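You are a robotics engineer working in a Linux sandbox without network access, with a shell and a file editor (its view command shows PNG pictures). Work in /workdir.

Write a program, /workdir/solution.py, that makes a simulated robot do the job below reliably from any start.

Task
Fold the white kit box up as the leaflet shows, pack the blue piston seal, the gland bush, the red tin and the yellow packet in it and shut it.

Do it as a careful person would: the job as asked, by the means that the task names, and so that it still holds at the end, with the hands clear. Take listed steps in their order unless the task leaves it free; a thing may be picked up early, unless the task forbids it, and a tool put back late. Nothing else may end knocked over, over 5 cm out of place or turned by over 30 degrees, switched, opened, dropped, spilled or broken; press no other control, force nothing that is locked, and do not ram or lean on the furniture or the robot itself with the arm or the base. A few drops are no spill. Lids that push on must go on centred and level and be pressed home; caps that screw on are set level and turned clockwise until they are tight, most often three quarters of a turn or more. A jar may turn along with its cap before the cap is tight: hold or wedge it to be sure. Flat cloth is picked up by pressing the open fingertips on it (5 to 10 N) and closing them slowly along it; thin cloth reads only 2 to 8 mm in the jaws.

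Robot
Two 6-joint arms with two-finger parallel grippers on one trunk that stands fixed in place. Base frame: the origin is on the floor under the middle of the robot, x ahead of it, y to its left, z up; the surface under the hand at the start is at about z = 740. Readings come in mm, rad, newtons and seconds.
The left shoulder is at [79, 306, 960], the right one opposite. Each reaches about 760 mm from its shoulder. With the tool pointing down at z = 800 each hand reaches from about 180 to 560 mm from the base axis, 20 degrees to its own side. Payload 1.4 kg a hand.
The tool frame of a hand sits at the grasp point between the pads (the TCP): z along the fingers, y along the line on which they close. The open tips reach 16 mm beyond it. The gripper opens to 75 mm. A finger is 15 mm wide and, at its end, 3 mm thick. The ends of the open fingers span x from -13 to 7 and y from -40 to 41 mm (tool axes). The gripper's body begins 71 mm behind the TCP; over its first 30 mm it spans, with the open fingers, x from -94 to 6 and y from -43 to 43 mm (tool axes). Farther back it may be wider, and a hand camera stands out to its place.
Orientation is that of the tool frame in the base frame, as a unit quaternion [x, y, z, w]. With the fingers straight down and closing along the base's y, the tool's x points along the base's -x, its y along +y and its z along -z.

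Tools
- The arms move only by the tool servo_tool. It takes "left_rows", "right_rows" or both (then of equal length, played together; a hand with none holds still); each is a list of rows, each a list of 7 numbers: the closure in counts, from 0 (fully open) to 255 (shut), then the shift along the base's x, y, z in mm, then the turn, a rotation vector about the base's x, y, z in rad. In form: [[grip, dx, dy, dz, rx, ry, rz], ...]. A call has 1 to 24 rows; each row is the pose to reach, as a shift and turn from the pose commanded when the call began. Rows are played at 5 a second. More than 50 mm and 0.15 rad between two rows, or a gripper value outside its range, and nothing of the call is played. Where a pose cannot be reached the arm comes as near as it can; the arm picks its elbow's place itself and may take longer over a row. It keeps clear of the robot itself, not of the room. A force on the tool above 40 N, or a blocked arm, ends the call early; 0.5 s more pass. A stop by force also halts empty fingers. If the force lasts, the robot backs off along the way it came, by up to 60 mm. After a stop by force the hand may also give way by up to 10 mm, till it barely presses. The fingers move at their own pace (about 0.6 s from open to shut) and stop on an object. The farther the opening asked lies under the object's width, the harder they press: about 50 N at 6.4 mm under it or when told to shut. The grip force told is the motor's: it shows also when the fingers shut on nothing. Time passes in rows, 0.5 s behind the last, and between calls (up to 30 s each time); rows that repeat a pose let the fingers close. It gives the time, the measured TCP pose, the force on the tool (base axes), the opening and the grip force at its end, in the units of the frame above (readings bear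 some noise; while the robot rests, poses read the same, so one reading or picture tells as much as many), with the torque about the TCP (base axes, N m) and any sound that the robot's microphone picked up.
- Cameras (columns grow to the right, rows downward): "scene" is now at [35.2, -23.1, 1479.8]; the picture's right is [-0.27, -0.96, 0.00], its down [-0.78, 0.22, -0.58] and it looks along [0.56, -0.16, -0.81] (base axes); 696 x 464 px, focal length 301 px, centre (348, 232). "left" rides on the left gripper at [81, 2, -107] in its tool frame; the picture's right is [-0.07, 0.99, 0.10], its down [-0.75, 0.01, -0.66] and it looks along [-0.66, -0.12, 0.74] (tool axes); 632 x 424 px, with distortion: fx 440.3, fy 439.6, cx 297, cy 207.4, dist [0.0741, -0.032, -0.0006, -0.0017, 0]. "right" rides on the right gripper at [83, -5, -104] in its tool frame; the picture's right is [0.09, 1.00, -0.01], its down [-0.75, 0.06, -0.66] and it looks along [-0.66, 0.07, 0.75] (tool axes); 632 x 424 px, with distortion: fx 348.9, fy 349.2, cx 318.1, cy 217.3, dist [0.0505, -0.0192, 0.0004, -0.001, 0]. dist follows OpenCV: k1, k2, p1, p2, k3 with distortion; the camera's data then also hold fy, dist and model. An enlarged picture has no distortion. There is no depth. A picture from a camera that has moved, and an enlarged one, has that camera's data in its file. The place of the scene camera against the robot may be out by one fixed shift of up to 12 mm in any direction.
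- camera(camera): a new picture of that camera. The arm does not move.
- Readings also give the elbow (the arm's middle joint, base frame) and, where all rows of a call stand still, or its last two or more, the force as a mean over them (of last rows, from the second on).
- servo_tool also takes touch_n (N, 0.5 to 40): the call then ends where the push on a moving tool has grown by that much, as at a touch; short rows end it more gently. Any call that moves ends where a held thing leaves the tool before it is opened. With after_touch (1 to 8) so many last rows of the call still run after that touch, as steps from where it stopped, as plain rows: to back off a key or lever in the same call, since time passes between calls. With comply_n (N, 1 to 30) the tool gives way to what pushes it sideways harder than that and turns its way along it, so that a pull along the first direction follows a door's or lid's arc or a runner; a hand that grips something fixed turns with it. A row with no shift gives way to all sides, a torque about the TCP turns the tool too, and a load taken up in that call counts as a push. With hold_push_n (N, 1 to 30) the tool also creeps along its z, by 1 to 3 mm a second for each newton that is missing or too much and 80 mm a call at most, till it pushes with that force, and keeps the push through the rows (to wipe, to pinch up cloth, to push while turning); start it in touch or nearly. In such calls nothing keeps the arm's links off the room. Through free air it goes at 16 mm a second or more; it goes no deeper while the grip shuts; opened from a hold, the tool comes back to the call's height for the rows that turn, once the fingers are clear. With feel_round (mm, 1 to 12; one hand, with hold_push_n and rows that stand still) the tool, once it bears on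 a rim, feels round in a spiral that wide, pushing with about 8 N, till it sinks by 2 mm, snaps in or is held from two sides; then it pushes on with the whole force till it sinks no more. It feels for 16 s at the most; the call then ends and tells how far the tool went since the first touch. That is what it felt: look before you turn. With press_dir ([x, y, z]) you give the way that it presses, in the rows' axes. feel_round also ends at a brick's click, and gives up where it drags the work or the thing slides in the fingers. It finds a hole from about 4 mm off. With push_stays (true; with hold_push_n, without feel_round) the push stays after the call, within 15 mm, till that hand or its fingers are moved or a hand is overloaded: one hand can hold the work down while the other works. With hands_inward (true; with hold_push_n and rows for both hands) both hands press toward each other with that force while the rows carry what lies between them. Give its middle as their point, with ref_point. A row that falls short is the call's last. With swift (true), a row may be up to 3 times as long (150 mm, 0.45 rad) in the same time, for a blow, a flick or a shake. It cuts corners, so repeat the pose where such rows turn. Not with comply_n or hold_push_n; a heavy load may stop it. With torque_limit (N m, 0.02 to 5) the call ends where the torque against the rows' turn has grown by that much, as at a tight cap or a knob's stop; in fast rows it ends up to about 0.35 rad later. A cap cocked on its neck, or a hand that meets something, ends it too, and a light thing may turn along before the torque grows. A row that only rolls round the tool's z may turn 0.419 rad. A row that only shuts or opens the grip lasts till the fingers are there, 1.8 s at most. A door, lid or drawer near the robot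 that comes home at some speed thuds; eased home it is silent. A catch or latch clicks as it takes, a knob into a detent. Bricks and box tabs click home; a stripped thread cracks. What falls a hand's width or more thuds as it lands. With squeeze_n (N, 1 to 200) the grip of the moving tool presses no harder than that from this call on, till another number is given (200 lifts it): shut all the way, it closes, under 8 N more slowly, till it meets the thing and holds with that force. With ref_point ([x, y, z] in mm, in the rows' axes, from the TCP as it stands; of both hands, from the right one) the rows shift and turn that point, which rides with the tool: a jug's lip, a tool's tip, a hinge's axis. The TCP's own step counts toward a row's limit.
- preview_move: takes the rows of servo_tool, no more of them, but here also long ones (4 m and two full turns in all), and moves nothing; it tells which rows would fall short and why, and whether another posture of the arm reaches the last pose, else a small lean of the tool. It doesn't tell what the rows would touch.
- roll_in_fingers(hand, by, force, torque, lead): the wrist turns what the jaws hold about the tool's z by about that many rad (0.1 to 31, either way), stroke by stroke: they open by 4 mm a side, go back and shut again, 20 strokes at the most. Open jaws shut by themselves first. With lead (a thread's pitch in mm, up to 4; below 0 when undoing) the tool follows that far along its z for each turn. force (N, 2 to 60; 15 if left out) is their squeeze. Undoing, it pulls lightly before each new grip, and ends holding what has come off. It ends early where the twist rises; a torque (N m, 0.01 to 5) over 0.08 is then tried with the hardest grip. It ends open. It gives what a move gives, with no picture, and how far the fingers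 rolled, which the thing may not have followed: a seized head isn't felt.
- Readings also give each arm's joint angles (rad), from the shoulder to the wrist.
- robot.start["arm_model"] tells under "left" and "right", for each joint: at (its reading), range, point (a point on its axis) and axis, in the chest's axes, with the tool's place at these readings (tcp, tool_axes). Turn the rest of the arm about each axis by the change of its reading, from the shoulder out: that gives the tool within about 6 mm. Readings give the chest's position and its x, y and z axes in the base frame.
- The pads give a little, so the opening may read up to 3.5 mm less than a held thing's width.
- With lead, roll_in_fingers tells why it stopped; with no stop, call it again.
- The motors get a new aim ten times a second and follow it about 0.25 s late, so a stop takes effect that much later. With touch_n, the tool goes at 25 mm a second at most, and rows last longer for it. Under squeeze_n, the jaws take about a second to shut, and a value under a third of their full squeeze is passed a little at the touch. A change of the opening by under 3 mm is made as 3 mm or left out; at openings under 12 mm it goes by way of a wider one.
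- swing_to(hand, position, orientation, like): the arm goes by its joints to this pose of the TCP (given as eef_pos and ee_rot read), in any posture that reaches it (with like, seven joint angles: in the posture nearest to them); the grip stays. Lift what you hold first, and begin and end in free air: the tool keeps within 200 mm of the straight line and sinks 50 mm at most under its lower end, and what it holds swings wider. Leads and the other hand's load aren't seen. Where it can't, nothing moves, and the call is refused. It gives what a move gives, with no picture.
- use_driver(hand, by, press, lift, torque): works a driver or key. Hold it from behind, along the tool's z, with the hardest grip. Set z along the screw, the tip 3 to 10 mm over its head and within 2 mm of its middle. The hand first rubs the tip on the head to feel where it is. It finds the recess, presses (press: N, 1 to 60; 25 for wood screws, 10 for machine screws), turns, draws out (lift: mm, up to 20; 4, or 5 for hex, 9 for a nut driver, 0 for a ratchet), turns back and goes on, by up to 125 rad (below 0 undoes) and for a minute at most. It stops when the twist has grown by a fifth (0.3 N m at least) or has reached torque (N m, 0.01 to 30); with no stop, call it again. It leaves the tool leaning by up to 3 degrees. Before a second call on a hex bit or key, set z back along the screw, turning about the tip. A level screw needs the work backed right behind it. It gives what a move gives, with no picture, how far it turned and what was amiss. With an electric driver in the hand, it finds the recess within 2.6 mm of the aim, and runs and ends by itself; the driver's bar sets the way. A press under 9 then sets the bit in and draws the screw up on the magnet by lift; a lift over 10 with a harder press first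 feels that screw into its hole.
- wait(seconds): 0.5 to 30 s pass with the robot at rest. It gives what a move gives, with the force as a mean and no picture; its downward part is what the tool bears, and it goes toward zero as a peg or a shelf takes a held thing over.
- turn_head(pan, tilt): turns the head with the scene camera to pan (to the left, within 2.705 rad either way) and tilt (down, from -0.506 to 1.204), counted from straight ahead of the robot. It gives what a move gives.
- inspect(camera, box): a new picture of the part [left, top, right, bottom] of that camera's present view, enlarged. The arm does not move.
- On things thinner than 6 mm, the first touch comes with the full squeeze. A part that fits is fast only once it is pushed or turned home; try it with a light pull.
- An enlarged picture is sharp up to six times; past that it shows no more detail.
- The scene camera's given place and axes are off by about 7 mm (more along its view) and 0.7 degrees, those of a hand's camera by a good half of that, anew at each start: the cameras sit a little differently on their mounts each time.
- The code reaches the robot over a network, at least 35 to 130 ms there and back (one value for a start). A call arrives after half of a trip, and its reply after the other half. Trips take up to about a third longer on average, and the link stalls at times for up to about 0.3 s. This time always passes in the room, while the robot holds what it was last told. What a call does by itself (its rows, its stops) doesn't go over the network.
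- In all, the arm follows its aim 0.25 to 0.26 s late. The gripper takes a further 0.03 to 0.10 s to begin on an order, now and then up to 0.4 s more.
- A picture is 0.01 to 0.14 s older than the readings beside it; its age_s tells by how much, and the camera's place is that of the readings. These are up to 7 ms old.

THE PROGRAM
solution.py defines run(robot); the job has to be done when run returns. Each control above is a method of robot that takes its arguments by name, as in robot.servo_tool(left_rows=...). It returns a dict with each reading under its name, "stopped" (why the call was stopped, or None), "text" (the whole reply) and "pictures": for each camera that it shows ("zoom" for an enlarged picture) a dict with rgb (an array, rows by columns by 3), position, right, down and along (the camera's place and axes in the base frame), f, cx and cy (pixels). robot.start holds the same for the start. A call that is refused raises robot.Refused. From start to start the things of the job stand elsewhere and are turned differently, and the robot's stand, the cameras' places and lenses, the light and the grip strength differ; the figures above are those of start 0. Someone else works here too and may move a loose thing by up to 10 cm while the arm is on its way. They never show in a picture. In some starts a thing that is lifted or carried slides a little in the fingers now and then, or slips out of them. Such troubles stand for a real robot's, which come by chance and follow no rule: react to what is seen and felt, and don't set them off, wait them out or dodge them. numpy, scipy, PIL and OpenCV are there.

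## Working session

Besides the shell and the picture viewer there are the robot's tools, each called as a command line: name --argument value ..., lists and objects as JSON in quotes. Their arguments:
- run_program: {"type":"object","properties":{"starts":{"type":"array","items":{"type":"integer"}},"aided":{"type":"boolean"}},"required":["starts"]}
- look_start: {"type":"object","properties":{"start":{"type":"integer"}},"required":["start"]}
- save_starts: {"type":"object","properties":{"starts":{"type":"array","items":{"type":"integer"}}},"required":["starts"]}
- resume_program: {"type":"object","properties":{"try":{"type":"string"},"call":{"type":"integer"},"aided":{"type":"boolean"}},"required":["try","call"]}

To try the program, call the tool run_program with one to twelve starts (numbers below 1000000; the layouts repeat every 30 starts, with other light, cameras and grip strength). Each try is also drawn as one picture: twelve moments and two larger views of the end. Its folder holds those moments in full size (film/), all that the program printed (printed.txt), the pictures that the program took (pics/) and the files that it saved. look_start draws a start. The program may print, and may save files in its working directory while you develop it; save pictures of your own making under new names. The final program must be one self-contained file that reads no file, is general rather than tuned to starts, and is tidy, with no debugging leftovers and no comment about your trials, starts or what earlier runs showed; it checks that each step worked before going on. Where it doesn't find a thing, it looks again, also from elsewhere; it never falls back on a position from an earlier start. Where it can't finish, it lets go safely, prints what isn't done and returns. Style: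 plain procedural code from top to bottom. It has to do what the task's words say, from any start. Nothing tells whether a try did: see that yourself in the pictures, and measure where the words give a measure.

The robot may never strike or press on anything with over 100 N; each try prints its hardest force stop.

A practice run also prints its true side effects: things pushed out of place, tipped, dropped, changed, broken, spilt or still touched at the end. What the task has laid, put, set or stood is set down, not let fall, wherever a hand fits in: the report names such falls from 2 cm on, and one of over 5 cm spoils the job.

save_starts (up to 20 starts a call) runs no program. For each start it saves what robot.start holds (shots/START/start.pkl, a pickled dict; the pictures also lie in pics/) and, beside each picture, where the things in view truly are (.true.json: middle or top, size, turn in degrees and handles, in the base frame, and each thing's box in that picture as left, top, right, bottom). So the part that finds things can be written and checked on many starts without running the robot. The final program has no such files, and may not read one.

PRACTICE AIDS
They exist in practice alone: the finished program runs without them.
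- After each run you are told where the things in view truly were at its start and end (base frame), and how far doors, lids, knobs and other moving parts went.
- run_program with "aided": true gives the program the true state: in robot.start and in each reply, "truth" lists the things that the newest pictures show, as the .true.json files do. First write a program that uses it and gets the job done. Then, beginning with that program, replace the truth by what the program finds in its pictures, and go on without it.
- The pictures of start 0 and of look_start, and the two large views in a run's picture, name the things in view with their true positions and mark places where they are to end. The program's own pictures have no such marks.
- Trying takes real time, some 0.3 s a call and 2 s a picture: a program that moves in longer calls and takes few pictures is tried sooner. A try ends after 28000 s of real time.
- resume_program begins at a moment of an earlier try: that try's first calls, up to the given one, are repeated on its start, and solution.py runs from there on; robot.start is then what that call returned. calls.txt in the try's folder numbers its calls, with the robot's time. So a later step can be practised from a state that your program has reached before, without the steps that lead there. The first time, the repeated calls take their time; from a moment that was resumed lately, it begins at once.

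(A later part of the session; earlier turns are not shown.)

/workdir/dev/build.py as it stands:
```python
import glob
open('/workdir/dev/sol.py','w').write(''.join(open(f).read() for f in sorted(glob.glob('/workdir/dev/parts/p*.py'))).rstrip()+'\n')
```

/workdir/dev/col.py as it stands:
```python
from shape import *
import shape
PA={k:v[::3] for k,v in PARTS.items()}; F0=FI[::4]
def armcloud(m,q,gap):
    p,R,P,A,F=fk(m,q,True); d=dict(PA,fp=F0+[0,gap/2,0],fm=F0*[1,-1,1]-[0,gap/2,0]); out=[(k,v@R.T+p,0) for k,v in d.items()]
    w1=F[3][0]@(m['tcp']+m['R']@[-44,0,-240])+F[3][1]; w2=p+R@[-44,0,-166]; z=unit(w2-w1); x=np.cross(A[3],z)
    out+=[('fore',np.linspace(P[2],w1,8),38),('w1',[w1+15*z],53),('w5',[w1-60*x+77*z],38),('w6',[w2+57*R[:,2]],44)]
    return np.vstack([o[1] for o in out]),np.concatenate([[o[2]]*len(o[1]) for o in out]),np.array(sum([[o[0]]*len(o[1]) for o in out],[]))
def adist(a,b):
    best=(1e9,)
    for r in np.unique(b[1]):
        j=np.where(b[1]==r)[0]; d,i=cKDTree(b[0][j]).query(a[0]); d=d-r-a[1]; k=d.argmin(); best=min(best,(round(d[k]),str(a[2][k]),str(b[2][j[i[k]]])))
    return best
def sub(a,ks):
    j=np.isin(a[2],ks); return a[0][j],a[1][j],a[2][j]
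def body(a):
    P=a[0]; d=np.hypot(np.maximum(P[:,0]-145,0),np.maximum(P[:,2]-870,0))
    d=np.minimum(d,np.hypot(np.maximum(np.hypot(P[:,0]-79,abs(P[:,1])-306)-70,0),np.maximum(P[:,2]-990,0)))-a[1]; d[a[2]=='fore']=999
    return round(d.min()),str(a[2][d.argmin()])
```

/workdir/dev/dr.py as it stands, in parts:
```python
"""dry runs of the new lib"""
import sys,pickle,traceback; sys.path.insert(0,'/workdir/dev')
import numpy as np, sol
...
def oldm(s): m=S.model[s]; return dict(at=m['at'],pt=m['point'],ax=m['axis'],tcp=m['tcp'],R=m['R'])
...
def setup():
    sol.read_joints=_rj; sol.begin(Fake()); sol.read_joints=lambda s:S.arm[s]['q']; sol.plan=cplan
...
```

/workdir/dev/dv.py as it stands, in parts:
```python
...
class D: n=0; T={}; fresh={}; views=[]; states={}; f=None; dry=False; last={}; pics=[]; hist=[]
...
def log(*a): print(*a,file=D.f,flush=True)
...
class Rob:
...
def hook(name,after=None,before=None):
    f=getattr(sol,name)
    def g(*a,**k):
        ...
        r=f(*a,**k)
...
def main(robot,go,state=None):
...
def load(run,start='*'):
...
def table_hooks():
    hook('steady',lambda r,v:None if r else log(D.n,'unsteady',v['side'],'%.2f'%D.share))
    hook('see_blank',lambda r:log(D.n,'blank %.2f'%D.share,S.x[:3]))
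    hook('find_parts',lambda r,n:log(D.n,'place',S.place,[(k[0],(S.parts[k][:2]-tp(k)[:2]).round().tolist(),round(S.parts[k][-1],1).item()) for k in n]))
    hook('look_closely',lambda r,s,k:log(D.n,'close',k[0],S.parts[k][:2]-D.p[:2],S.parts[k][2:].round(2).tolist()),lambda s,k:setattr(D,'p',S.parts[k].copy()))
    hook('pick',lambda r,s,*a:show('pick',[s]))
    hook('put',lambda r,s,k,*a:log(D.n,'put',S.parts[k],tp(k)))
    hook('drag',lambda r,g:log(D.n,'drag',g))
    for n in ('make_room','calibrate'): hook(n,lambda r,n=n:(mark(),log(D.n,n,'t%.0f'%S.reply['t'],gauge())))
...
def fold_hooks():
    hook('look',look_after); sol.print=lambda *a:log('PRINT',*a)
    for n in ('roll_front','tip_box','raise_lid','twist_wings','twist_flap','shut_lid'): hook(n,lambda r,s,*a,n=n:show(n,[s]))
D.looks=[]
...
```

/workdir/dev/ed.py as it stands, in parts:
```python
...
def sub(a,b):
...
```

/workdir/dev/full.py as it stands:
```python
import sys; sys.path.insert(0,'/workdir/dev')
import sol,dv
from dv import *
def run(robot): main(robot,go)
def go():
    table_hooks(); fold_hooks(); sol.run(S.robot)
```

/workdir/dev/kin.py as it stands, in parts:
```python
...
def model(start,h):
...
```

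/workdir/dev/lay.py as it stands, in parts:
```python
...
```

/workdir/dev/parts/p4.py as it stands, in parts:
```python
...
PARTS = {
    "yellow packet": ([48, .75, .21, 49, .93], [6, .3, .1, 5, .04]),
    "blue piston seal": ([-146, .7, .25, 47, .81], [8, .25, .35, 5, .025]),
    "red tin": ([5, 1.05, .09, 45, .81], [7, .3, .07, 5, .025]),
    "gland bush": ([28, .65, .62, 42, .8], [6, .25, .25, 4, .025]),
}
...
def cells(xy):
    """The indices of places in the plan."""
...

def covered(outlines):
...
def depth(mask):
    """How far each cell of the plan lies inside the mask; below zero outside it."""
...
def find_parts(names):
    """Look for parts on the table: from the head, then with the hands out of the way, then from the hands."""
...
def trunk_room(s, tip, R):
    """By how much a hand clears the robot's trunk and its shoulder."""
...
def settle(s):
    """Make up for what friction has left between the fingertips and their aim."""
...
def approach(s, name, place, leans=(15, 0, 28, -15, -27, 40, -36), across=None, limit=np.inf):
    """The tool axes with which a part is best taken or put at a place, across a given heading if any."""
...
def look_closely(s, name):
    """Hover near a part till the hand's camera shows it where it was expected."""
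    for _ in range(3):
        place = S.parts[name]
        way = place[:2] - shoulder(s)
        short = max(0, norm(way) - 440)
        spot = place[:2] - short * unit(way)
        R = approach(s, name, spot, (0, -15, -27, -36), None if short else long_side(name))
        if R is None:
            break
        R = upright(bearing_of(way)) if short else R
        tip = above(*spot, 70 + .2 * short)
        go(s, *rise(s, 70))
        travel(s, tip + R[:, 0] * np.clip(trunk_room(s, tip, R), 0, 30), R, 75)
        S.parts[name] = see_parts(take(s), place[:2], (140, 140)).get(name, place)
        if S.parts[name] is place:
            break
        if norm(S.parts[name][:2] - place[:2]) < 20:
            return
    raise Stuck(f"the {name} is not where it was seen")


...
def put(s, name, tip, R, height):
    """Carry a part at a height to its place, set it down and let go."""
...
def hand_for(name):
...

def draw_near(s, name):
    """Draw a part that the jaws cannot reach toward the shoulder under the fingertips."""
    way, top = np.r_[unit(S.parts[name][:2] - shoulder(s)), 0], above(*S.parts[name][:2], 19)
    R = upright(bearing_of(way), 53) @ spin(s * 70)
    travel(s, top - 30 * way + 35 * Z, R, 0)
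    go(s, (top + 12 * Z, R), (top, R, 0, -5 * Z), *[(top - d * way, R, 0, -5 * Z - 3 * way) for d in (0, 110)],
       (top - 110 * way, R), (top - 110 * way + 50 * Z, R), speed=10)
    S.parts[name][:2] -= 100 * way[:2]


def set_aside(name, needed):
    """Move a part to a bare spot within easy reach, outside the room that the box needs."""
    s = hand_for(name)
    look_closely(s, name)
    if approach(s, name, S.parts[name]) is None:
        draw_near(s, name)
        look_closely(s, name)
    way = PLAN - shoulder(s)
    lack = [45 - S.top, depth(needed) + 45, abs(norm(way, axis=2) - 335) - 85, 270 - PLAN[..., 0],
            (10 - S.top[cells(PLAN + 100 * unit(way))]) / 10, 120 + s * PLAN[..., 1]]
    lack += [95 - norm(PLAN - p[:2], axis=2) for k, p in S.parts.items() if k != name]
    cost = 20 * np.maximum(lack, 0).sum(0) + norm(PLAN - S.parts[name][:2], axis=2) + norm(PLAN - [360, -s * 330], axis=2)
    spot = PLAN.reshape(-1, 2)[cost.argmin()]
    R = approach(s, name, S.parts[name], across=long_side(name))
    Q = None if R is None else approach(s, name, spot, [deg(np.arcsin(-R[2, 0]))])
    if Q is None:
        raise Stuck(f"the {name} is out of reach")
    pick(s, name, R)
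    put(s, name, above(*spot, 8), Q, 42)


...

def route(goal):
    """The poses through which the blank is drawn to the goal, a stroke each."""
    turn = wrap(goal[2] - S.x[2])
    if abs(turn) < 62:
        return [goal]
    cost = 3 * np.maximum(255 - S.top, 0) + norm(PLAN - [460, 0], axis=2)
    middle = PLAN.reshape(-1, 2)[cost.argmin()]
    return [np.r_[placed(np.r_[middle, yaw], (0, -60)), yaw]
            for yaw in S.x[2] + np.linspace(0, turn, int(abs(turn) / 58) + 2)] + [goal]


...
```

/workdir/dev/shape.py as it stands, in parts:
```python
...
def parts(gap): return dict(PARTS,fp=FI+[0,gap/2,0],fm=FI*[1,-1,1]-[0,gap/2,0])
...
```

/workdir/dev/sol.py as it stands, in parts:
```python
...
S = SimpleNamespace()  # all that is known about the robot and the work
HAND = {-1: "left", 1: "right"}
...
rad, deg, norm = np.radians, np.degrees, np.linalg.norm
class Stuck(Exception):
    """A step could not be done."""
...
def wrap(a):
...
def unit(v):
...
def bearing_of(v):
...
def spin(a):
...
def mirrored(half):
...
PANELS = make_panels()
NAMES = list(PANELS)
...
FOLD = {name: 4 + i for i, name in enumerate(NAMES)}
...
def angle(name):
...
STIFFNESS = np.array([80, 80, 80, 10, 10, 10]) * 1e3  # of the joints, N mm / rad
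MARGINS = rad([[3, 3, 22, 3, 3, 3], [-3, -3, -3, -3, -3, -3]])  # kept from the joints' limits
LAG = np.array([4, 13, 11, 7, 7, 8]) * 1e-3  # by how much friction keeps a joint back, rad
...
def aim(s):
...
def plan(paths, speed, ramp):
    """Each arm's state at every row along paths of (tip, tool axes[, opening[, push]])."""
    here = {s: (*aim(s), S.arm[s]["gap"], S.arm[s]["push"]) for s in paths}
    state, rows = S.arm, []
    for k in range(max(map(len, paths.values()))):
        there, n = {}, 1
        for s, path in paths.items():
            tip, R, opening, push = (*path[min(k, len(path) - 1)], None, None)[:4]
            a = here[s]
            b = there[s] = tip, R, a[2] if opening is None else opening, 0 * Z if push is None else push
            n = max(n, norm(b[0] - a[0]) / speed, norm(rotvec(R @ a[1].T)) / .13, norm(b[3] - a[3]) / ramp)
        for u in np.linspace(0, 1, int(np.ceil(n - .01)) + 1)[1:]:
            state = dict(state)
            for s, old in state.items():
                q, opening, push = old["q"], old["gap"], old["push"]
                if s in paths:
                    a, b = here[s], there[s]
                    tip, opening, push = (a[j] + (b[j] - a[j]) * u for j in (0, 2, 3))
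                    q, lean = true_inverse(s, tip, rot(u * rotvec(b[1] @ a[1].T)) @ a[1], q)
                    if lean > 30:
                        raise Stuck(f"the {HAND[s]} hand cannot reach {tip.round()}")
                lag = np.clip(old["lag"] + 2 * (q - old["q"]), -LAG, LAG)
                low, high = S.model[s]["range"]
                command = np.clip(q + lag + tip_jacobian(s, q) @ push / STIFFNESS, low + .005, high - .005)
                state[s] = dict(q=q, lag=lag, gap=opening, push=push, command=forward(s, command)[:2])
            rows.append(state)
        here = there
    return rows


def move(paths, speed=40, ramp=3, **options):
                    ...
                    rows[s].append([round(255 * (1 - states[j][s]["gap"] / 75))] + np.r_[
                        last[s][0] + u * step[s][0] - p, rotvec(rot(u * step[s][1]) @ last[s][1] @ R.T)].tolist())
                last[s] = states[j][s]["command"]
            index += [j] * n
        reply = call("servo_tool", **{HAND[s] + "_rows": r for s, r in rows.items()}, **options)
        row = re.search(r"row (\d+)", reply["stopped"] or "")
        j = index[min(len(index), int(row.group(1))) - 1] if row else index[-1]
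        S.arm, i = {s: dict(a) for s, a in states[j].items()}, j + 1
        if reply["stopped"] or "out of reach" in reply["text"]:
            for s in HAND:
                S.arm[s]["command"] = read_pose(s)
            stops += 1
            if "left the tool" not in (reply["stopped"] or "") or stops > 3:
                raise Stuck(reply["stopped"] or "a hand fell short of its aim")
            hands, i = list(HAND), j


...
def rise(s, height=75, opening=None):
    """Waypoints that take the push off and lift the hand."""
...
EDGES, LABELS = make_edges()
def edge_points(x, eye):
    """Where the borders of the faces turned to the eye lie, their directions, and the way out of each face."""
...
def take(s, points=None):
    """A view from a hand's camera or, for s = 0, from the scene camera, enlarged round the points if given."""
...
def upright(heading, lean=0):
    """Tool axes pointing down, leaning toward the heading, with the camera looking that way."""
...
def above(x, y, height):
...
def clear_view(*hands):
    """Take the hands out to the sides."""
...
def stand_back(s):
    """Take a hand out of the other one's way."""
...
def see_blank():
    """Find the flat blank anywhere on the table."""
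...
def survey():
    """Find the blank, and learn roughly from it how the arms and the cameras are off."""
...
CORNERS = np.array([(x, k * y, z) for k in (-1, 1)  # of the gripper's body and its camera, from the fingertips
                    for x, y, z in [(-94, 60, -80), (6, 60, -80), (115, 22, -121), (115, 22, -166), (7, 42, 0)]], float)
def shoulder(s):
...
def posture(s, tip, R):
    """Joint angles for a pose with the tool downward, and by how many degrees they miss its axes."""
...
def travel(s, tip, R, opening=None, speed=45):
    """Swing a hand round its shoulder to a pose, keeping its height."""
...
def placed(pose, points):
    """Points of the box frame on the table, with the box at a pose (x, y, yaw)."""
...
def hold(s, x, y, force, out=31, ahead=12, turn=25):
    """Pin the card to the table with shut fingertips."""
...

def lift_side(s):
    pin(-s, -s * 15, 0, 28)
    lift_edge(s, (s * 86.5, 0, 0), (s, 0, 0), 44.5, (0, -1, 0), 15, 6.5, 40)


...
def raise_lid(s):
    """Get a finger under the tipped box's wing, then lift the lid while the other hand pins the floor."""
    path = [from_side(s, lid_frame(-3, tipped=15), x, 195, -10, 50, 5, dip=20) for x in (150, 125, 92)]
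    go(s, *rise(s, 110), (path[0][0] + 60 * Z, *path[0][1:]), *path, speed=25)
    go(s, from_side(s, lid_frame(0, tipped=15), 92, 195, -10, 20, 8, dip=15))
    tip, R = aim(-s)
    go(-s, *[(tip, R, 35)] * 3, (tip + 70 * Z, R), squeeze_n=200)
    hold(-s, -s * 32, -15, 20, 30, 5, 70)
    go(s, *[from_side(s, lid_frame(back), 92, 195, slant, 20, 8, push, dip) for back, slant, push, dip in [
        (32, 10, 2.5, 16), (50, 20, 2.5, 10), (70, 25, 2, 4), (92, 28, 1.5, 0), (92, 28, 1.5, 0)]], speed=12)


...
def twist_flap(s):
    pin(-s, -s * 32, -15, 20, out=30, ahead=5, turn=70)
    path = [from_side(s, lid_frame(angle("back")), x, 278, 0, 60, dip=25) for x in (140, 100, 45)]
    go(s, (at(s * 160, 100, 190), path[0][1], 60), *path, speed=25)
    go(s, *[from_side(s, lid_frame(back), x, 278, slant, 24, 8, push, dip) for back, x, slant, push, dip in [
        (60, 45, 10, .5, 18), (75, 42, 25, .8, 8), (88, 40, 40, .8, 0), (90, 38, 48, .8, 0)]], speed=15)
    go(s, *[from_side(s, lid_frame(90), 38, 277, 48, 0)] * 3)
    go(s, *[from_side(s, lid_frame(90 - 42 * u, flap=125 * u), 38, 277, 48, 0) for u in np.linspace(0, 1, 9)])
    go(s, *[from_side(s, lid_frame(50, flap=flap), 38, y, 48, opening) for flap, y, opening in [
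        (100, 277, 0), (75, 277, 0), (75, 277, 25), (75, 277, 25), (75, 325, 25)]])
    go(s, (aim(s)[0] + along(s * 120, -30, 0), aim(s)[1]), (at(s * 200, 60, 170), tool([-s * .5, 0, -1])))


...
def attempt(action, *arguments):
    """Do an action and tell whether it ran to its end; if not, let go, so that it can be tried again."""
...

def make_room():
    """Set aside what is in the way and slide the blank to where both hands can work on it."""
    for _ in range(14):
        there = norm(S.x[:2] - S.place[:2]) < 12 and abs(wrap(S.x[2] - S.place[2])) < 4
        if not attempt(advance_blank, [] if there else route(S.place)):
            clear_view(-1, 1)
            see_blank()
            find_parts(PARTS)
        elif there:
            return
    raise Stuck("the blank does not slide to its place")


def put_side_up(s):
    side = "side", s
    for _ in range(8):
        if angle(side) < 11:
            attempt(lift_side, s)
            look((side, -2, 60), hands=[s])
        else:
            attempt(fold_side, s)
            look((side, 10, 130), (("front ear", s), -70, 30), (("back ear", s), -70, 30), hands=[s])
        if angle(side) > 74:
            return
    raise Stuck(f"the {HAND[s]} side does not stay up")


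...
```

View /tmp/a.png

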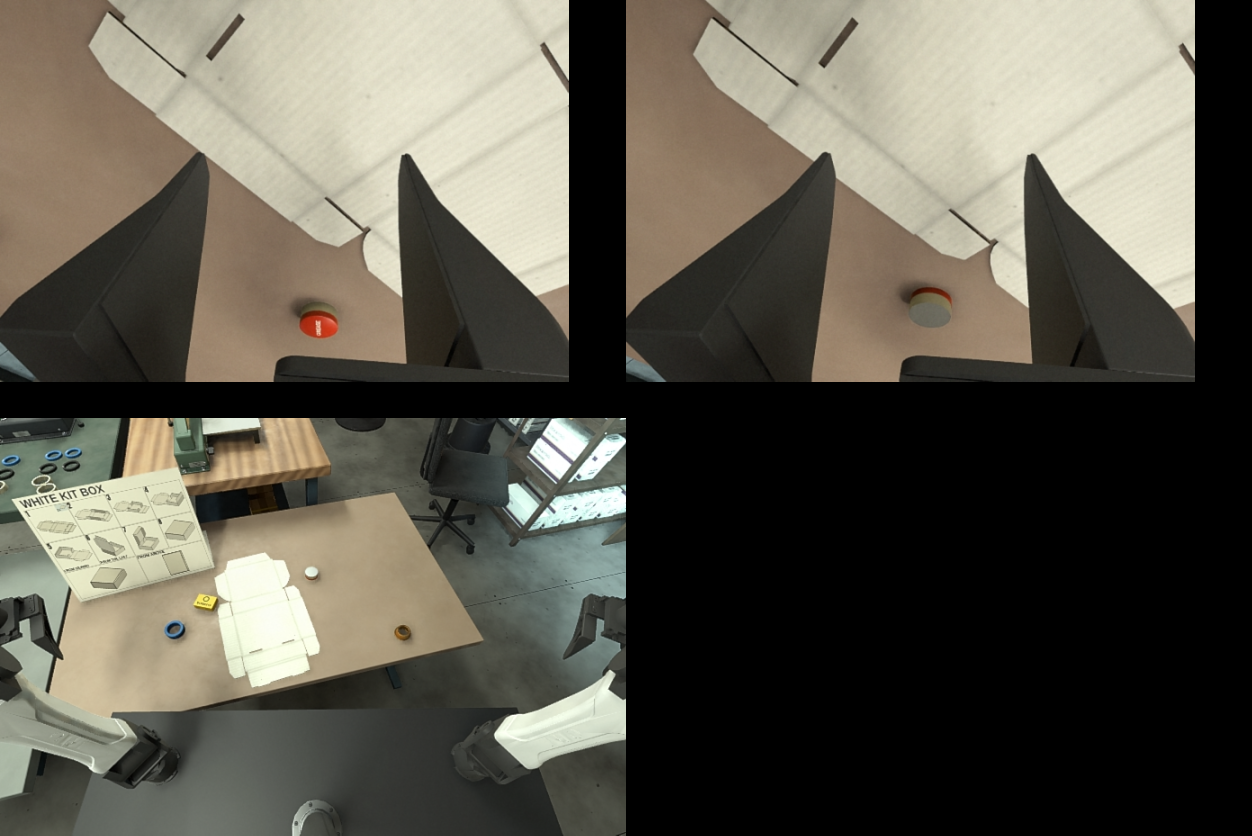

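```bash
cd /workdir && cat > solution.py <<'E'
import sys; sys.path.insert(0,'/workdir/dev')
import sol,dv
from dv import *
from sol import above,placed,upright,bearing_of,shoulder,Z,rise,travel,unit
def run(robot): main(robot,go)
def go():
    sol.survey(); s=1; k=1
    for lean,op,F,sp in [(18,70,8,12),(18,70,8,12),(18,70,8,5),(18,70,8,25),(18,70,4,12),(18,70,14,12),(0,70,8,12),(-12,70,8,12),(32,70,8,12),(18,0,8,12),(0,0,8,12),(18,25,8,12)]:
        b0=np.array(D.T['']['centre'][:2]); a=above(*placed(S.x,(0,40)),4); d=np.array([0,k*80.,0]); R=upright(bearing_of(a[:2]+d[:2]/2-shoulder(s)),lean)
        sol.go(s,*rise(s,50)); travel(s,a+46*Z,R,op); P=F*.55*unit(d)-F*Z
        sol.go(s,(a+12*Z,R),(a,R),(a,R,op,-F*Z),speed=12); sol.go(s,(a,R,op,P),(a+d,R,op,P),(a+d,R,op,-F*Z),speed=sp); sol.go(s,(a+d,R),(a+d+46*Z,R))
        sol.take(0); m=np.array(D.T['']['centre'][:2])-b0; S.x[:2]+=m; log(lean,op,F,sp,k,m); k=-k
    for s in (-1,1): log(np.degrees(S.model[s]['range']))
E
cat > /tmp/t3.py <<'E'
import sys; sys.path.insert(0,'/workdir/dev')
from dr import *
import dv
dv.load(65,'16'); vars(S).update(pickle.loads(dv.D.states[244])[0])
qs={-1:rad([40,33,123,1,74,-22]),1:rad([25,22,91,45,54,-61])}
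C=[armcloud(oldm(s),qs[s],0) for s in HAND]; print(adist(*C),body(C[0]))
x=S.x.copy(); x[FOLD['back']]=87; x[FOLD['lid']]=8
P=edge_points(x,Z*2000)[0]; print(adist(C[0],(P,np.zeros(len(P)),np.array([str(NAMES[int(i)]) for i in EDGES[:,0]]))))
setup()
for lean,roll in [(40,0),(43,0),(50,57),(53,57),(56,60)]:
    for r in range(760,600,-4):
        tip=above(*(shoulder(1)+r*spin(25)[:2,0]),8); R=upright(25,lean)@spin(roll)
        if posture(1,tip,R)[1]<2: print(lean,roll,r,(tip+CORNERS@R.T)[:,2].min()-740,deg(posture(1,tip,R)[0])); break
E
python3 /tmp/t3.py
```

```text
(57, 'w5', 'fp') (100, 'cam')
(-4, 'w5', 'flap')
40 0 672 3.500486732209083 [25.  84.1 24.  30.2 90.   0. ]
43 0 684 3.226011479578574 [25.  84.9 24.  26.1 90.   0. ]
50 57 716 -21.903798927491493 [21.5 88.5 24.  16.6 87.5 54.9]
53 57 724 -23.176044579827476 [21.5 89.6 24.  12.7 87.4 55. ]
56 60 732 -25.05627064184432 [21.4 90.8 24.   8.7 87.1 58.1]
```

run_program --starts '[0]' --aided true

```text
start 0: the program ran to its end; ended at 132 s after 89 calls; force stops 0; side effects: none; picture: runs/066_start0/film.png
truly, at the start (base frame, mm): white kit box middle [483.0, -205.0, 741.0], turned 46.0 degrees; blue piston seal middle [273.0, -408.0, 748.0], turned 144.0 degrees; white kit box inside top [481.0, -204.0, 743.0], turned 46.0 degrees; gland bush middle [595.0, 189.0, 749.0], turned 157.0 degrees; red tin middle [376.0, 134.0, 749.0], turned -165.0 degrees; yellow packet middle [263.0, -309.0, 750.0], turned -35.0 degrees; white kit box left back ear middle [338.0, -216.0, 741.0], turned to 0.0 degrees (shut 90.0, open 0.0); white kit box left side middle [406.0, -283.0, 741.0], turned to 0.0 degrees (shut 90.0, open 0.0); white kit box left lid wing middle [277.0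, -142.0, 741.0], turned to 0.0 degrees (shut 90.0, open 0.0); white kit box back wall middle [413.0, -137.0, 741.0], turned to -0.0 degrees (shut 90.0, open 0.0); white kit box lid middle [348.0, -73.0, 741.0], turned to 0.0 degrees (shut 90.0, open 0.0); white kit box left front ear middle [478.0, -352.0, 741.0], turned to -0.0 degrees (shut 90.0, open 0.0); white kit box lid flap middle [286.0, -13.0, 741.0], turned to 0.0 degrees (shut 90.0, open 0.0); white kit box front wall middle [552.0, -272.0, 741.0], turned to -0.0 degrees (shut 90.0, open 0.0); white kit box right back ear middle [490.0, -60.0, 741.0], turned to 0.0 degrees (shut 90.0, open 0.0); white kit box wall top middle [570.0, -290.0, 741.0], turned to -0.0 degrees (shut 90.0, open 0.0)
truly, at the end (base frame, mm): white kit box middle [505.0, -219.0, 741.0], turned 49.0 degrees; blue piston seal middle [273.0, -408.0, 748.0], turned 144.0 degrees; white kit box inside top [504.0, -218.0, 743.0], turned 49.0 degrees; gland bush middle [595.0, 189.0, 749.0], turned 157.0 degrees; red tin middle [376.0, 134.0, 749.0], turned -165.0 degrees; yellow packet middle [263.0, -309.0, 750.0], turned -35.0 degrees; white kit box back wall middle [432.0, -155.0, 741.0], turned to 0.0 degrees (shut 90.0, open 0.0); white kit box left side middle [433.0, -301.0, 741.0], turned to 0.1 degrees (shut 90.0, open 0.0); white kit box left back ear middle [361.0, -237.0, 741.0], turned to 0.1 degrees (shut 90.0, open 0.0); white kit box front wall middle [578.0, -283.0, 741.0], turned to 0.0 degrees (shut 90.0, open 0.0); white kit box right side middle [577.0, -137.0, 741.0], turned to 0.0 degrees (shut 90.0, open 0.0); white kit box right back ear middle [505.0, -74.0, 741.0], turned to 0.1 degrees (shut 90.0, open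 0.0); white kit box wall top middle [597.0, -300.0, 741.0], turned to -0.0 degrees (shut 90.0, open 0.0); white kit box left front ear middle [508.0, -366.0, 741.0], turned to 0.0 degrees (shut 90.0, open 0.0); white kit box lid middle [364.0, -95.0, 741.0], turned to -0.0 degrees (shut 90.0, open 0.0); white kit box inner wall middle [616.0, -317.0, 741.0], turned to -0.0 degrees (shut 90.0, open 0.0)
truly, parts that move: white kit box left back ear turns from 90 (shut) to 0 (open) degrees: 0 at the start, 0 to 0.1 on the way, 0.1 at the end; white kit box left side turns from 90 (shut) to 0 (open) degrees: 0 at the start, 0 to 0.1 on the way, 0.1 at the end; white kit box left lid wing turns from 90 (shut) to 0 (open) degrees: 0 at the start, 0 to 0 on the way, 0 at the end; white kit box back wall turns from 90 (shut) to 0 (open) degrees: -0 at the start, -0 to -0 on the way, 0 at the end; white kit box lid turns from 90 (shut) to 0 (open) degrees: 0 at the start, 0 to 0 on the way, -0 at the end; white kit box left front ear turns from 90 (shut) to 0 (open) degrees: -0 at the start, -0 to -0 on the way, 0 at the end; white kit box lid flap turns from 90 (shut) to 0 (open) degrees: 0 at the start, 0 to 0 on the way, 0 at the end; white kit box front wall turns from 90 (shut) to 0 (open) degrees: -0 at the start, -0 to -0 on the way, 0 at the end
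```

```bash
cd /workdir && cat runs/066_start0/log.txt
```

```text
18 70 8 12 1 [ 4. 50.]
18 70 8 12 -1 [ -2. -48.]
18 70 8 5 1 [ 7. 58.]
18 70 8 25 -1 [  0. -47.]
18 70 4 12 1 [ 2. 30.]
18 70 14 12 -1 [ -2. -56.]
0 70 8 12 1 [ 3. 53.]
-12 70 8 12 -1 [ -2. -56.]
32 70 8 12 1 [ 9. 55.]
18 0 8 12 -1 [  0. -64.]
0 0 8 12 1 [ 3. 66.]
18 25 8 12 -1 [  0. -55.]
[[-148.  -88.    2.  -88.    2. -118.]
 [ 173.  118.  175.   88.  178.  118.]]
[[-148.  -88.    2.  -88.    2. -118.]
 [ 173.  118.  175.   88.  178.  118.]]
89 end real149 t132 [505, -219, 49, 0] 
```

```bash
cd /workdir && cat > /tmp/e.py <<'E'
import sys; sys.path.insert(0,'/workdir/dev')
from ed import *
sub("rad([[3, 3, 22, 3, 3, 3], [-3, -3, -3, -3, -3, -3]])","rad([[3, 3, 22, 3, 3, 3], [-3] * 6])")
sub("low + .005, high - .005","low + .04, high - .04")
sub('''        if reply["stopped"] or "out of reach" in reply["text"]:
''','''        if reply["stopped"]:
''')
sub('''            if "left the tool" not in (reply["stopped"] or "") or stops > 3:
                raise Stuck(reply["stopped"] or "a hand fell short of its aim")
            hands, i = list(HAND), j
''','''            if "left the tool" not in reply["stopped"] or stops > 3:
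                raise Stuck(reply["stopped"])
            hands, i = list(HAND), j
        elif max(map(float, re.findall(r"short by ([\\d.]+) mm", reply["text"])), default=0) > 8:
            raise Stuck("a hand fell short of its aim")
''')
put('''
def draw_near(s, name):
    """Hook the shut fingers over a part that the jaws cannot reach, and draw it toward the shoulder."""
    way = np.r_[S.parts[name][:2] - shoulder(s), 0]
    far, way = min(norm(way) + 38, 728), unit(way)
    tip, R = above(*shoulder(s), 11) + far * way, upright(bearing_of(way), 55) @ spin(s * 57)
    travel(s, tip - 40 * way + 45 * Z, R, 0)
    go(s, (tip + 18 * Z, R), speed=10)
    settle(s)
    go(s, *[(aim(s)[0] - back * way + up * Z, R) for back, up in [(0, -18), (60, -18), (45, 20)]], speed=8)
    S.parts[name][:2] -= 45 * way[:2]
''')
sub('''    if approach(s, name, S.parts[name]) is None:
        draw_near(s, name)
        look_closely(s, name)
''','''    for _ in range(3):
        if approach(s, name, S.parts[name]) is None and norm(S.parts[name][:2] - shoulder(s)) > 600:
            draw_near(s, name)
            look_closely(s, name)
''')
s=open('/workdir/dev/parts/p4.py').read()
s=s[:s.index('def route(')]+'''def swung(pose, pivot, turn):
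    """The poses of the blank as it turns about a point of its middle line."""
    return np.array([np.r_[placed(np.r_[placed(pose, (0, pivot)), yaw], (0, -pivot)), yaw]
                     for yaw in pose[2] + np.linspace(0, turn, 7)])


def route(goal):
    """The strokes that bring the blank to the goal: its poses in each, and the point of its edge that is pushed."""
    pose, turn, strokes = S.x[:3], wrap(goal[2] - S.x[2]), []
    shifts = np.stack(np.meshgrid(*[np.arange(-240, 241, 20)] * 2, [0]), -1).reshape(-1, 1, 3)
    count = int(abs(turn) / 48) + (abs(turn) > 3.5)
    for _ in range(count):
        options = []
        for x, y, pivot in [(129, -90, 176), (118, 210, -60)]:
            edge, poses = (x * np.sign(turn * y), y), swung(pose, pivot, turn / count)
            border = np.vstack([placed(p, EDGES[::9, 1:3]) for p in poses[::2]]) + shifts[..., :2]
            tips = np.array([placed(p, (1.15 * edge[0], y)) for p in poses]) + shifts[..., :2]
            stretch = np.min([abs(norm(tips - shoulder(s), axis=2) - 400).max(1) for s in HAND], 0)
            lack = [(8 - S.top[cells(border)].min(1)) / 2, 30 - S.top[cells(tips)].min(1), stretch - 150,
                    255 - tips[..., 0].min(1)]
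            cost = 24 * np.maximum(lack, 0).sum(0) + (150 * shifts.any(2) + norm(shifts, axis=2)
                                                      + norm((poses[-1] + shifts - goal)[..., :2], axis=2))[:, 0]
            options.append((cost.min(), poses + shifts[cost.argmin()], edge))
        _, poses, edge = min(options, key=lambda option: option[0])
        strokes += [(np.linspace(pose, poses[0], 7), None)] * bool(norm(poses[0] - pose) > 1) + [(poses, edge)]
        pose = poses[-1]
    return strokes + [(np.linspace(pose, [*goal[:2], pose[2]], 7), None)] * bool(norm(pose[:2] - goal[:2]) > 12)


def slide(poses, edge):
    """Make a stroke with shut fingertips: along the table against the blank's edge, or pressed on its floor."""
    if edge:
        spots = [placed(pose, (edge[0] + np.sign(edge[0]) * out, edge[1])) for pose, out in zip(poses[[0, *range(7)]], [26] + [4] * 7)]
    else:
        spots = [placed(poses[0] + u * (poses[-1] - poses[0]), (0, 25)) for u in np.linspace(0, 1.12, 7)]
    tips, force, path = np.array([above(*spot, 1 if edge else 4) for spot in spots]), 3.5 if edge else 12, []
    s = min(HAND, key=lambda k: abs(norm(spots - shoulder(k), axis=1) - 400).max())
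    for tip, way in zip(tips, unit(np.gradient(tips, axis=0))):
        reach = tip[:2] - shoulder(s)
        lean = np.interp(norm(reach), [240, 400, 470, 660], [-27, 0, 0, 40])
        while trunk_room(s, tip, upright(bearing_of(reach), lean)) < 0 and lean > -36:
            lean -= 3
        path.append((tip, upright(bearing_of(reach), lean), 0, force * (.6 * way - Z)))
    (first, R), (last, Q) = path[0][:2], path[-1][:2]
    stand_back(-s)
    go(s, *rise(s, 70))
    travel(s, first + 60 * Z, R, 0)
    go(s, (first + 12 * Z, R), (first, R), (first, R, 0, -force * Z), *path, path[-1], (last, Q, 0, -force * Z),
       (last, Q), (last - 6 * way + 20 * Z, Q), speed=11)
    S.x[:3] = poses[-1]
    stand_back(s)


def work_room(pose, front=-190):
    return covered([placed(pose, mirrored([(150, front), (178, front + 70), (178, 230), (90, 300)]))])


def advance_blank(strokes):
    """Clear the way for these strokes and the room for folding, then make the first stroke."""
    swept = [placed(pose, panel[3]) for poses, _ in strokes for pose in poses for panel in PANELS.values()]
    swept += [placed(poses[0], edge * np.array([[1, .8], [1.3, .8], [1.3, 1.2], [1, 1.2]])) for poses, edge in strokes if edge]
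    needed = work_room(S.place) | work_room(S.lid_place, -90) | covered(swept)
    for name in sorted(PARTS, key=lambda name: -abs(S.parts[name][1])):
        if depth(needed)[cells(S.parts[name])] > -30:
            stand_back(-hand_for(name))
            set_aside(name, needed)
    if strokes:
        slide(*strokes[0])
        see_blank()
'''
open('/workdir/dev/parts/p4.py','w').write(s)
put('''
def make_room():
    """Set aside what is in the way and slide the blank to where both hands can work on it."""
    for _ in range(20):
        strokes = route(S.place)
        if not attempt(advance_blank, strokes):
            clear_view(-1, 1)
            see_blank()
            find_parts(PARTS)
        elif not strokes:
            return
    raise Stuck("the blank does not slide to its place")
''')
sub("hold(-s, -s * 32, -15, 20, 30, 5, 70)","hold(-s, -s * 32, -15, 20, 30, 13, 70)")
sub("out=30, ahead=5, turn=70","out=30, ahead=13, turn=70")
sub("def lift_side(s):","def lift_side(s, effort):")
sub("(0, -1, 0), 15, 6.5, 40)","(0, -1, 0), 16 + effort, 7.5 + effort / 2, 40)")
sub('''    for _ in range(8):
        if angle(side) < 11:
            attempt(lift_side, s)''','''    for k in range(8):
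        if angle(side) < 11:
            attempt(lift_side, s, min(k, 3))''')
E
python3 /tmp/e.py; cat /tmp/t.py
```

```text
import sys,time; sys.path.insert(0,'/workdir/dev')
from dr import *
import lay
sol.take=lambda *a:None; sol.see_blank=lambda:None; sol.steady=lambda v:True
sol.see_parts=lambda *a:{k:v.copy() for k,v in S.parts.items()}
sol.check_grip=lambda *a:None; _d=sol.drag
def dd(g): N.append(1); _d(g)
sol.drag=dd
import dr
for n in (24,2,9,11,20,28):
    sol.read_joints=dr._rj
    v=lay.start(n); T=lay.things(n); S.x[3]=T['white kit box']['foot_top_z'][0]; x=S.x=find_blank(v); map_table(v)
    setup(); S.x=x; S.place=choose_place(); S.parts={k:np.array(T[k]['centre'][:2]+[T[k]['yaw']]) for k in PARTS}; P0=dict(S.parts); N=[]
    r=attempt(lambda:(clear_view(-1,1),make_room(),calibrate()))
    print(n,S.place,len(N),[(k[0],*S.parts[k][:2].astype(int).tolist()) for k in PARTS if S.parts[k] is not P0[k]],r,flush=True)
```

```bash
cd /workdir && sed -i 's/_d=sol.drag/_d=sol.slide/; s/def dd(g): N.append(1); _d(g)/def dd(g,e): N.append("%s%d,%d,%d"%("DFL"[0 if not e else 1+(e[1]>0)],*g[-1])); _d(g,e)/; s/sol.drag=dd/sol.slide=dd/; s/for n in (24,2,9,11,20,28)/for n in map(int,sys.argv[1:])/; s/S.place=choose_place();/S.place=choose_place(); S.lid_place=np.array([352,S.place[1]\/2,-90]);/; s/len(N)/*N/' /tmp/t.py && nproc && seq 0 29 | xargs -P 6 -n 3 python3 /tmp/t.py 2>&1 | sort -n | cut -c1-330
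```

```text
2
0 [420. -90. -96.] D502,-190,45 L546,-172,-2 D406,-132,-2 L450,-153,-49 F407,-19,-96 D420,-90,-96 [('r', 368, 232)] 
1 [430.   0. -90.] D441,104,-123 F413,8,-90 D430,0,-90 [('b', 404, -272), ('g', 320, -224)] 
2 [440. -20. -87.] D454,19,-105 F448,-35,-87 D440,-20,-87 [] 
3 [ 452. -110.  -93.] F432,-128,-93 D452,-110,-93 [('y', 416, 188), ('r', 316, -328), ('g', 412, 284)] pick low 27,cam,0 ; put low 27,cam,0
4 [430. -40. -93.] D509,73,72 L535,106,30 D515,66,30 L557,73,-10 D437,53,-10 L473,32,-51 F435,150,-93 D430,-40,-93 [('y', 368, -284), ('b', 464, -268), ('g', 428, 500)] 
5 [430.   0. -90.] D430,0,-87 [] 
6 [420.  30. -84.] D361,275,-66 L366,257,-84 D420,30,-84 [('y', 456, -212), ('r', 360, -216)] 
7 [430.  40. -84.] L398,73,-84 D430,40,-84 [('g', 352, -332)] 
8 [ 420. -100.  -96.] F402,-213,-96 D420,-100,-96 [('y', 400, 228)] 
9 [420.  20. -90.] F424,-5,-90 D420,20,-90 [('y', 428, -172), ('r', 272, -132)] 
10 [430.   0. -90.] D430,0,-87 [('y', 364, -328)] 
11 [ 430. -100.  -90.] F425,-183,-90 D430,-100,-90 [('b', 468, 208), ('r', 440, -360)] 
12 [452. -20. -90.] F454,-161,-90 D452,-20,-90 [('r', 464, -340), ('g', 368, -340)] 
13 [430.   0. -90.] F431,151,-90 D430,0,-90 [('y', 348, 396), ('b', 388, -276), ('r', 440, 420)] 
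14 [420.  40. -90.] D377,84,-123 F349,-11,-90 D420,40,-90 [('r', 352, -312), ('g', 360, 340)] 
15 [430. -10. -90.] F451,-11,-90 D430,-10,-90 [('y', 356, 296), ('g', 352, -312)] 
16 [430. -20. -93.] D430,-20,-93 [('y', 364, -384)] 
17 [430. -80. -90.] F374,-103,-90 D430,-80,-90 [('y', 296, -388), ('b', 364, -320), ('r', 376, 304)] 
18 [ 452. -120. -102.] F432,-188,-102 D452,-120,-102 [('g', 340, -352)] 
19 [ 430. -130. -102.] D476,-114,-120 F456,-165,-102 D430,-130,-102 [('y', 332, -340), ('b', 272, 124)] 
20 [ 440. -100.  -96.] D454,-48,-117 F436,-110,-96 [('y', 460, -328), ('g', 364, -328)] 
21 [420.  60. -81.] D420,60,-84 [('b', 380, -272), ('r', 320, -196)] 
22 [420. -70. -90.] F346,-42,-90 D420,-70,-90 [('r', 368, -324)] 
23 [430.   0. -90.] L462,77,-117 F443,-2,-90 D430,0,-90 [('y', 348, -224), ('r', 396, 296)] 
24 [452.  20. -93.] F446,213,-93 D452,20,-93 [('y', 328, 400), ('r', 476, -332), ('g', 408, -264)] draw_near low 14,cam,3 ; pick low 27,cam,0 ; put low 27,cam,0
25 [420. -10. -96.] D420,-10,-99 [('y', 328, -260)] 
26 [430.   0. -90.] F345,8,-90 D430,0,-90 [('r', 388, 224), ('g', 464, -260)] 
27 [420.  60. -87.] L324,221,-87 D420,60,-87 [('y', 288, -196), ('r', 420, 492)] 
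28 [452. -10. -90.] D506,63,-117 F487,-16,-90 D452,-10,-90 [('r', 376, -264), ('g', 336, 232)] 
29 [420.   0. -96.] D420,0,-96 [('b', 364, -320)] 
```

```bash
cd /workdir && cp dev/full.py solution.py && python3 - <<'E'
s=open('/workdir/dev/dv.py').read()
s=s.replace("hook('drag',lambda r,g:log(D.n,'drag',g))","hook('slide',lambda r,g,e:log(D.n,'slide',e and e[1],g[-1]))")
open('/workdir/dev/dv.py','w').write(s)
E
cat > dev/lg.py <<'E'
"""compact logs: lg.py run [starts] ; one line a start, anomalies only"""
import sys,glob,re
run=int(sys.argv[1]); ds=[f'/workdir/runs/{run:03d}_start{n}' for n in sys.argv[2:]] or sorted(glob.glob(f'/workdir/runs/{run:03d}_start*'))
for d in ds:
    o=[]
    for l in open(d+'/log.txt').read().split('\n'):
        w=l.split()
        if not w: continue
        sq=lambda t:re.sub(r'\[ ','[',re.sub(r'\s+',' ',re.sub(r'(\d)\.\d?(?=[ \]])',r'\1',t)))
        if w[0]=='STOP' and 'left the tool' in l: o.append(w[1]+'lt')
        elif 'click' in l and w[0]=='NOTE': o.append('click'*l.count('click'))
        elif len(w)>1 and w[1]=='look':
            rest=l.split(']',1)[1].split(); rest=[re.sub(r'(-?\d+)/(-?\d+)',lambda m:m.group(2) if abs(int(m.group(1))-int(m.group(2)))<7 else m.group(0),x) for x in rest]
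            if rest: o.append(w[0]+':'+' '.join(rest)+(' '+w[3] if float(w[3])<.58 else ''))
        elif len(w)>1 and w[1] in('close','put','calibrate','make_room'): pass
        elif len(w)>1 and w[1]=='pick': o.append('pick'+w[-1])
        elif len(w)>1 and w[1]=='blank': o.append(sq('='+l[l.index('['):]))
        elif len(w)>1 and w[1] in('slide','place'): o.append(sq(l[l.index(' ')+1:l.index(']')+1]).replace('slide None','D').replace('slide','T'))
        elif len(w)>1 and w[1] in('roll_front','tip_box','raise_lid','twist_wings','twist_flap','shut_lid','end'): o.append(re.sub(r' (L|R|LF|RF|LB|RB)(8[6-9]|9[0-2])\b','',sq(l.split('|')[0])).replace(',','').strip())
        else: o.append('\n  '+l[:150]+'\n ')
    print('==',d.split('_')[-1],'; '.join(o))
E
python3 dev/lg.py 65 16
```

```text
== start16 =[344 4 -92]; place [430 -20 -93]; pickg42; 
  38 drag [430. -20. -93.]
 ; =[420 -12 -94]; 
  45 drag [430. -20. -93.]
 ; =[426 -19 -93]; 74:L4; 79:L12; 84:L50; 102:L90 LF-38 LB-38; 110:R3; 115:R7; 120:R44; 137:R89 RF-38 RB-38; 150:R90 RF90 RB89; 164:L90 LF90 LB89; 172:T18 0.57; 186:F21/? T28/?; 189:T28/19; 196:F42 T28/19 I0/9 0.51; 209lt; 211 roll_front t352 [439 -14 -93 0] F90 T70 I110; clickclick; 221:F89 T101/87 I92; 224 tip_box t378 [351 -1 -89 14] T87 I94; 230 raise_lid t394 [355 0 -89 0] B85 Lid9 RW5; 239 twist_wings t421 [349 -8 -86 0] B34 Lid0 LW57 RW60; 242:B34 LW57 RW60; 
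  NOTE 247 the left forearm leant on something, up to 4 N
 ; 
  NOTE 248 right hand out of reach, approached as far as the arm can: row 17 (row 17: joint 4 at its end (1 is at the shoulder); short by 3.0 mm and 0.0
 ; 
  PRINT twist_flap: a hand fell short of its aim
 ; 
  STOP 249 stopped in row 3 (left hand): the force on the tool passed its limit at 55 N (the readings are from after the 
 ; 
  PRINT while letting go: stopped in row 3 (left hand): the force on the tool passed its limit at 55 N (the readings are from after the stop); the comma
 ; 253:B49/? Fl100; 
  PRINT Gave up because the box is not to be seen. Not done: fold the box, pack the yellow packet, pack the blue piston seal, pack the gland bush, pack 
 ; 280 end real738 t491 [353 86 -132 33] Fl63
```

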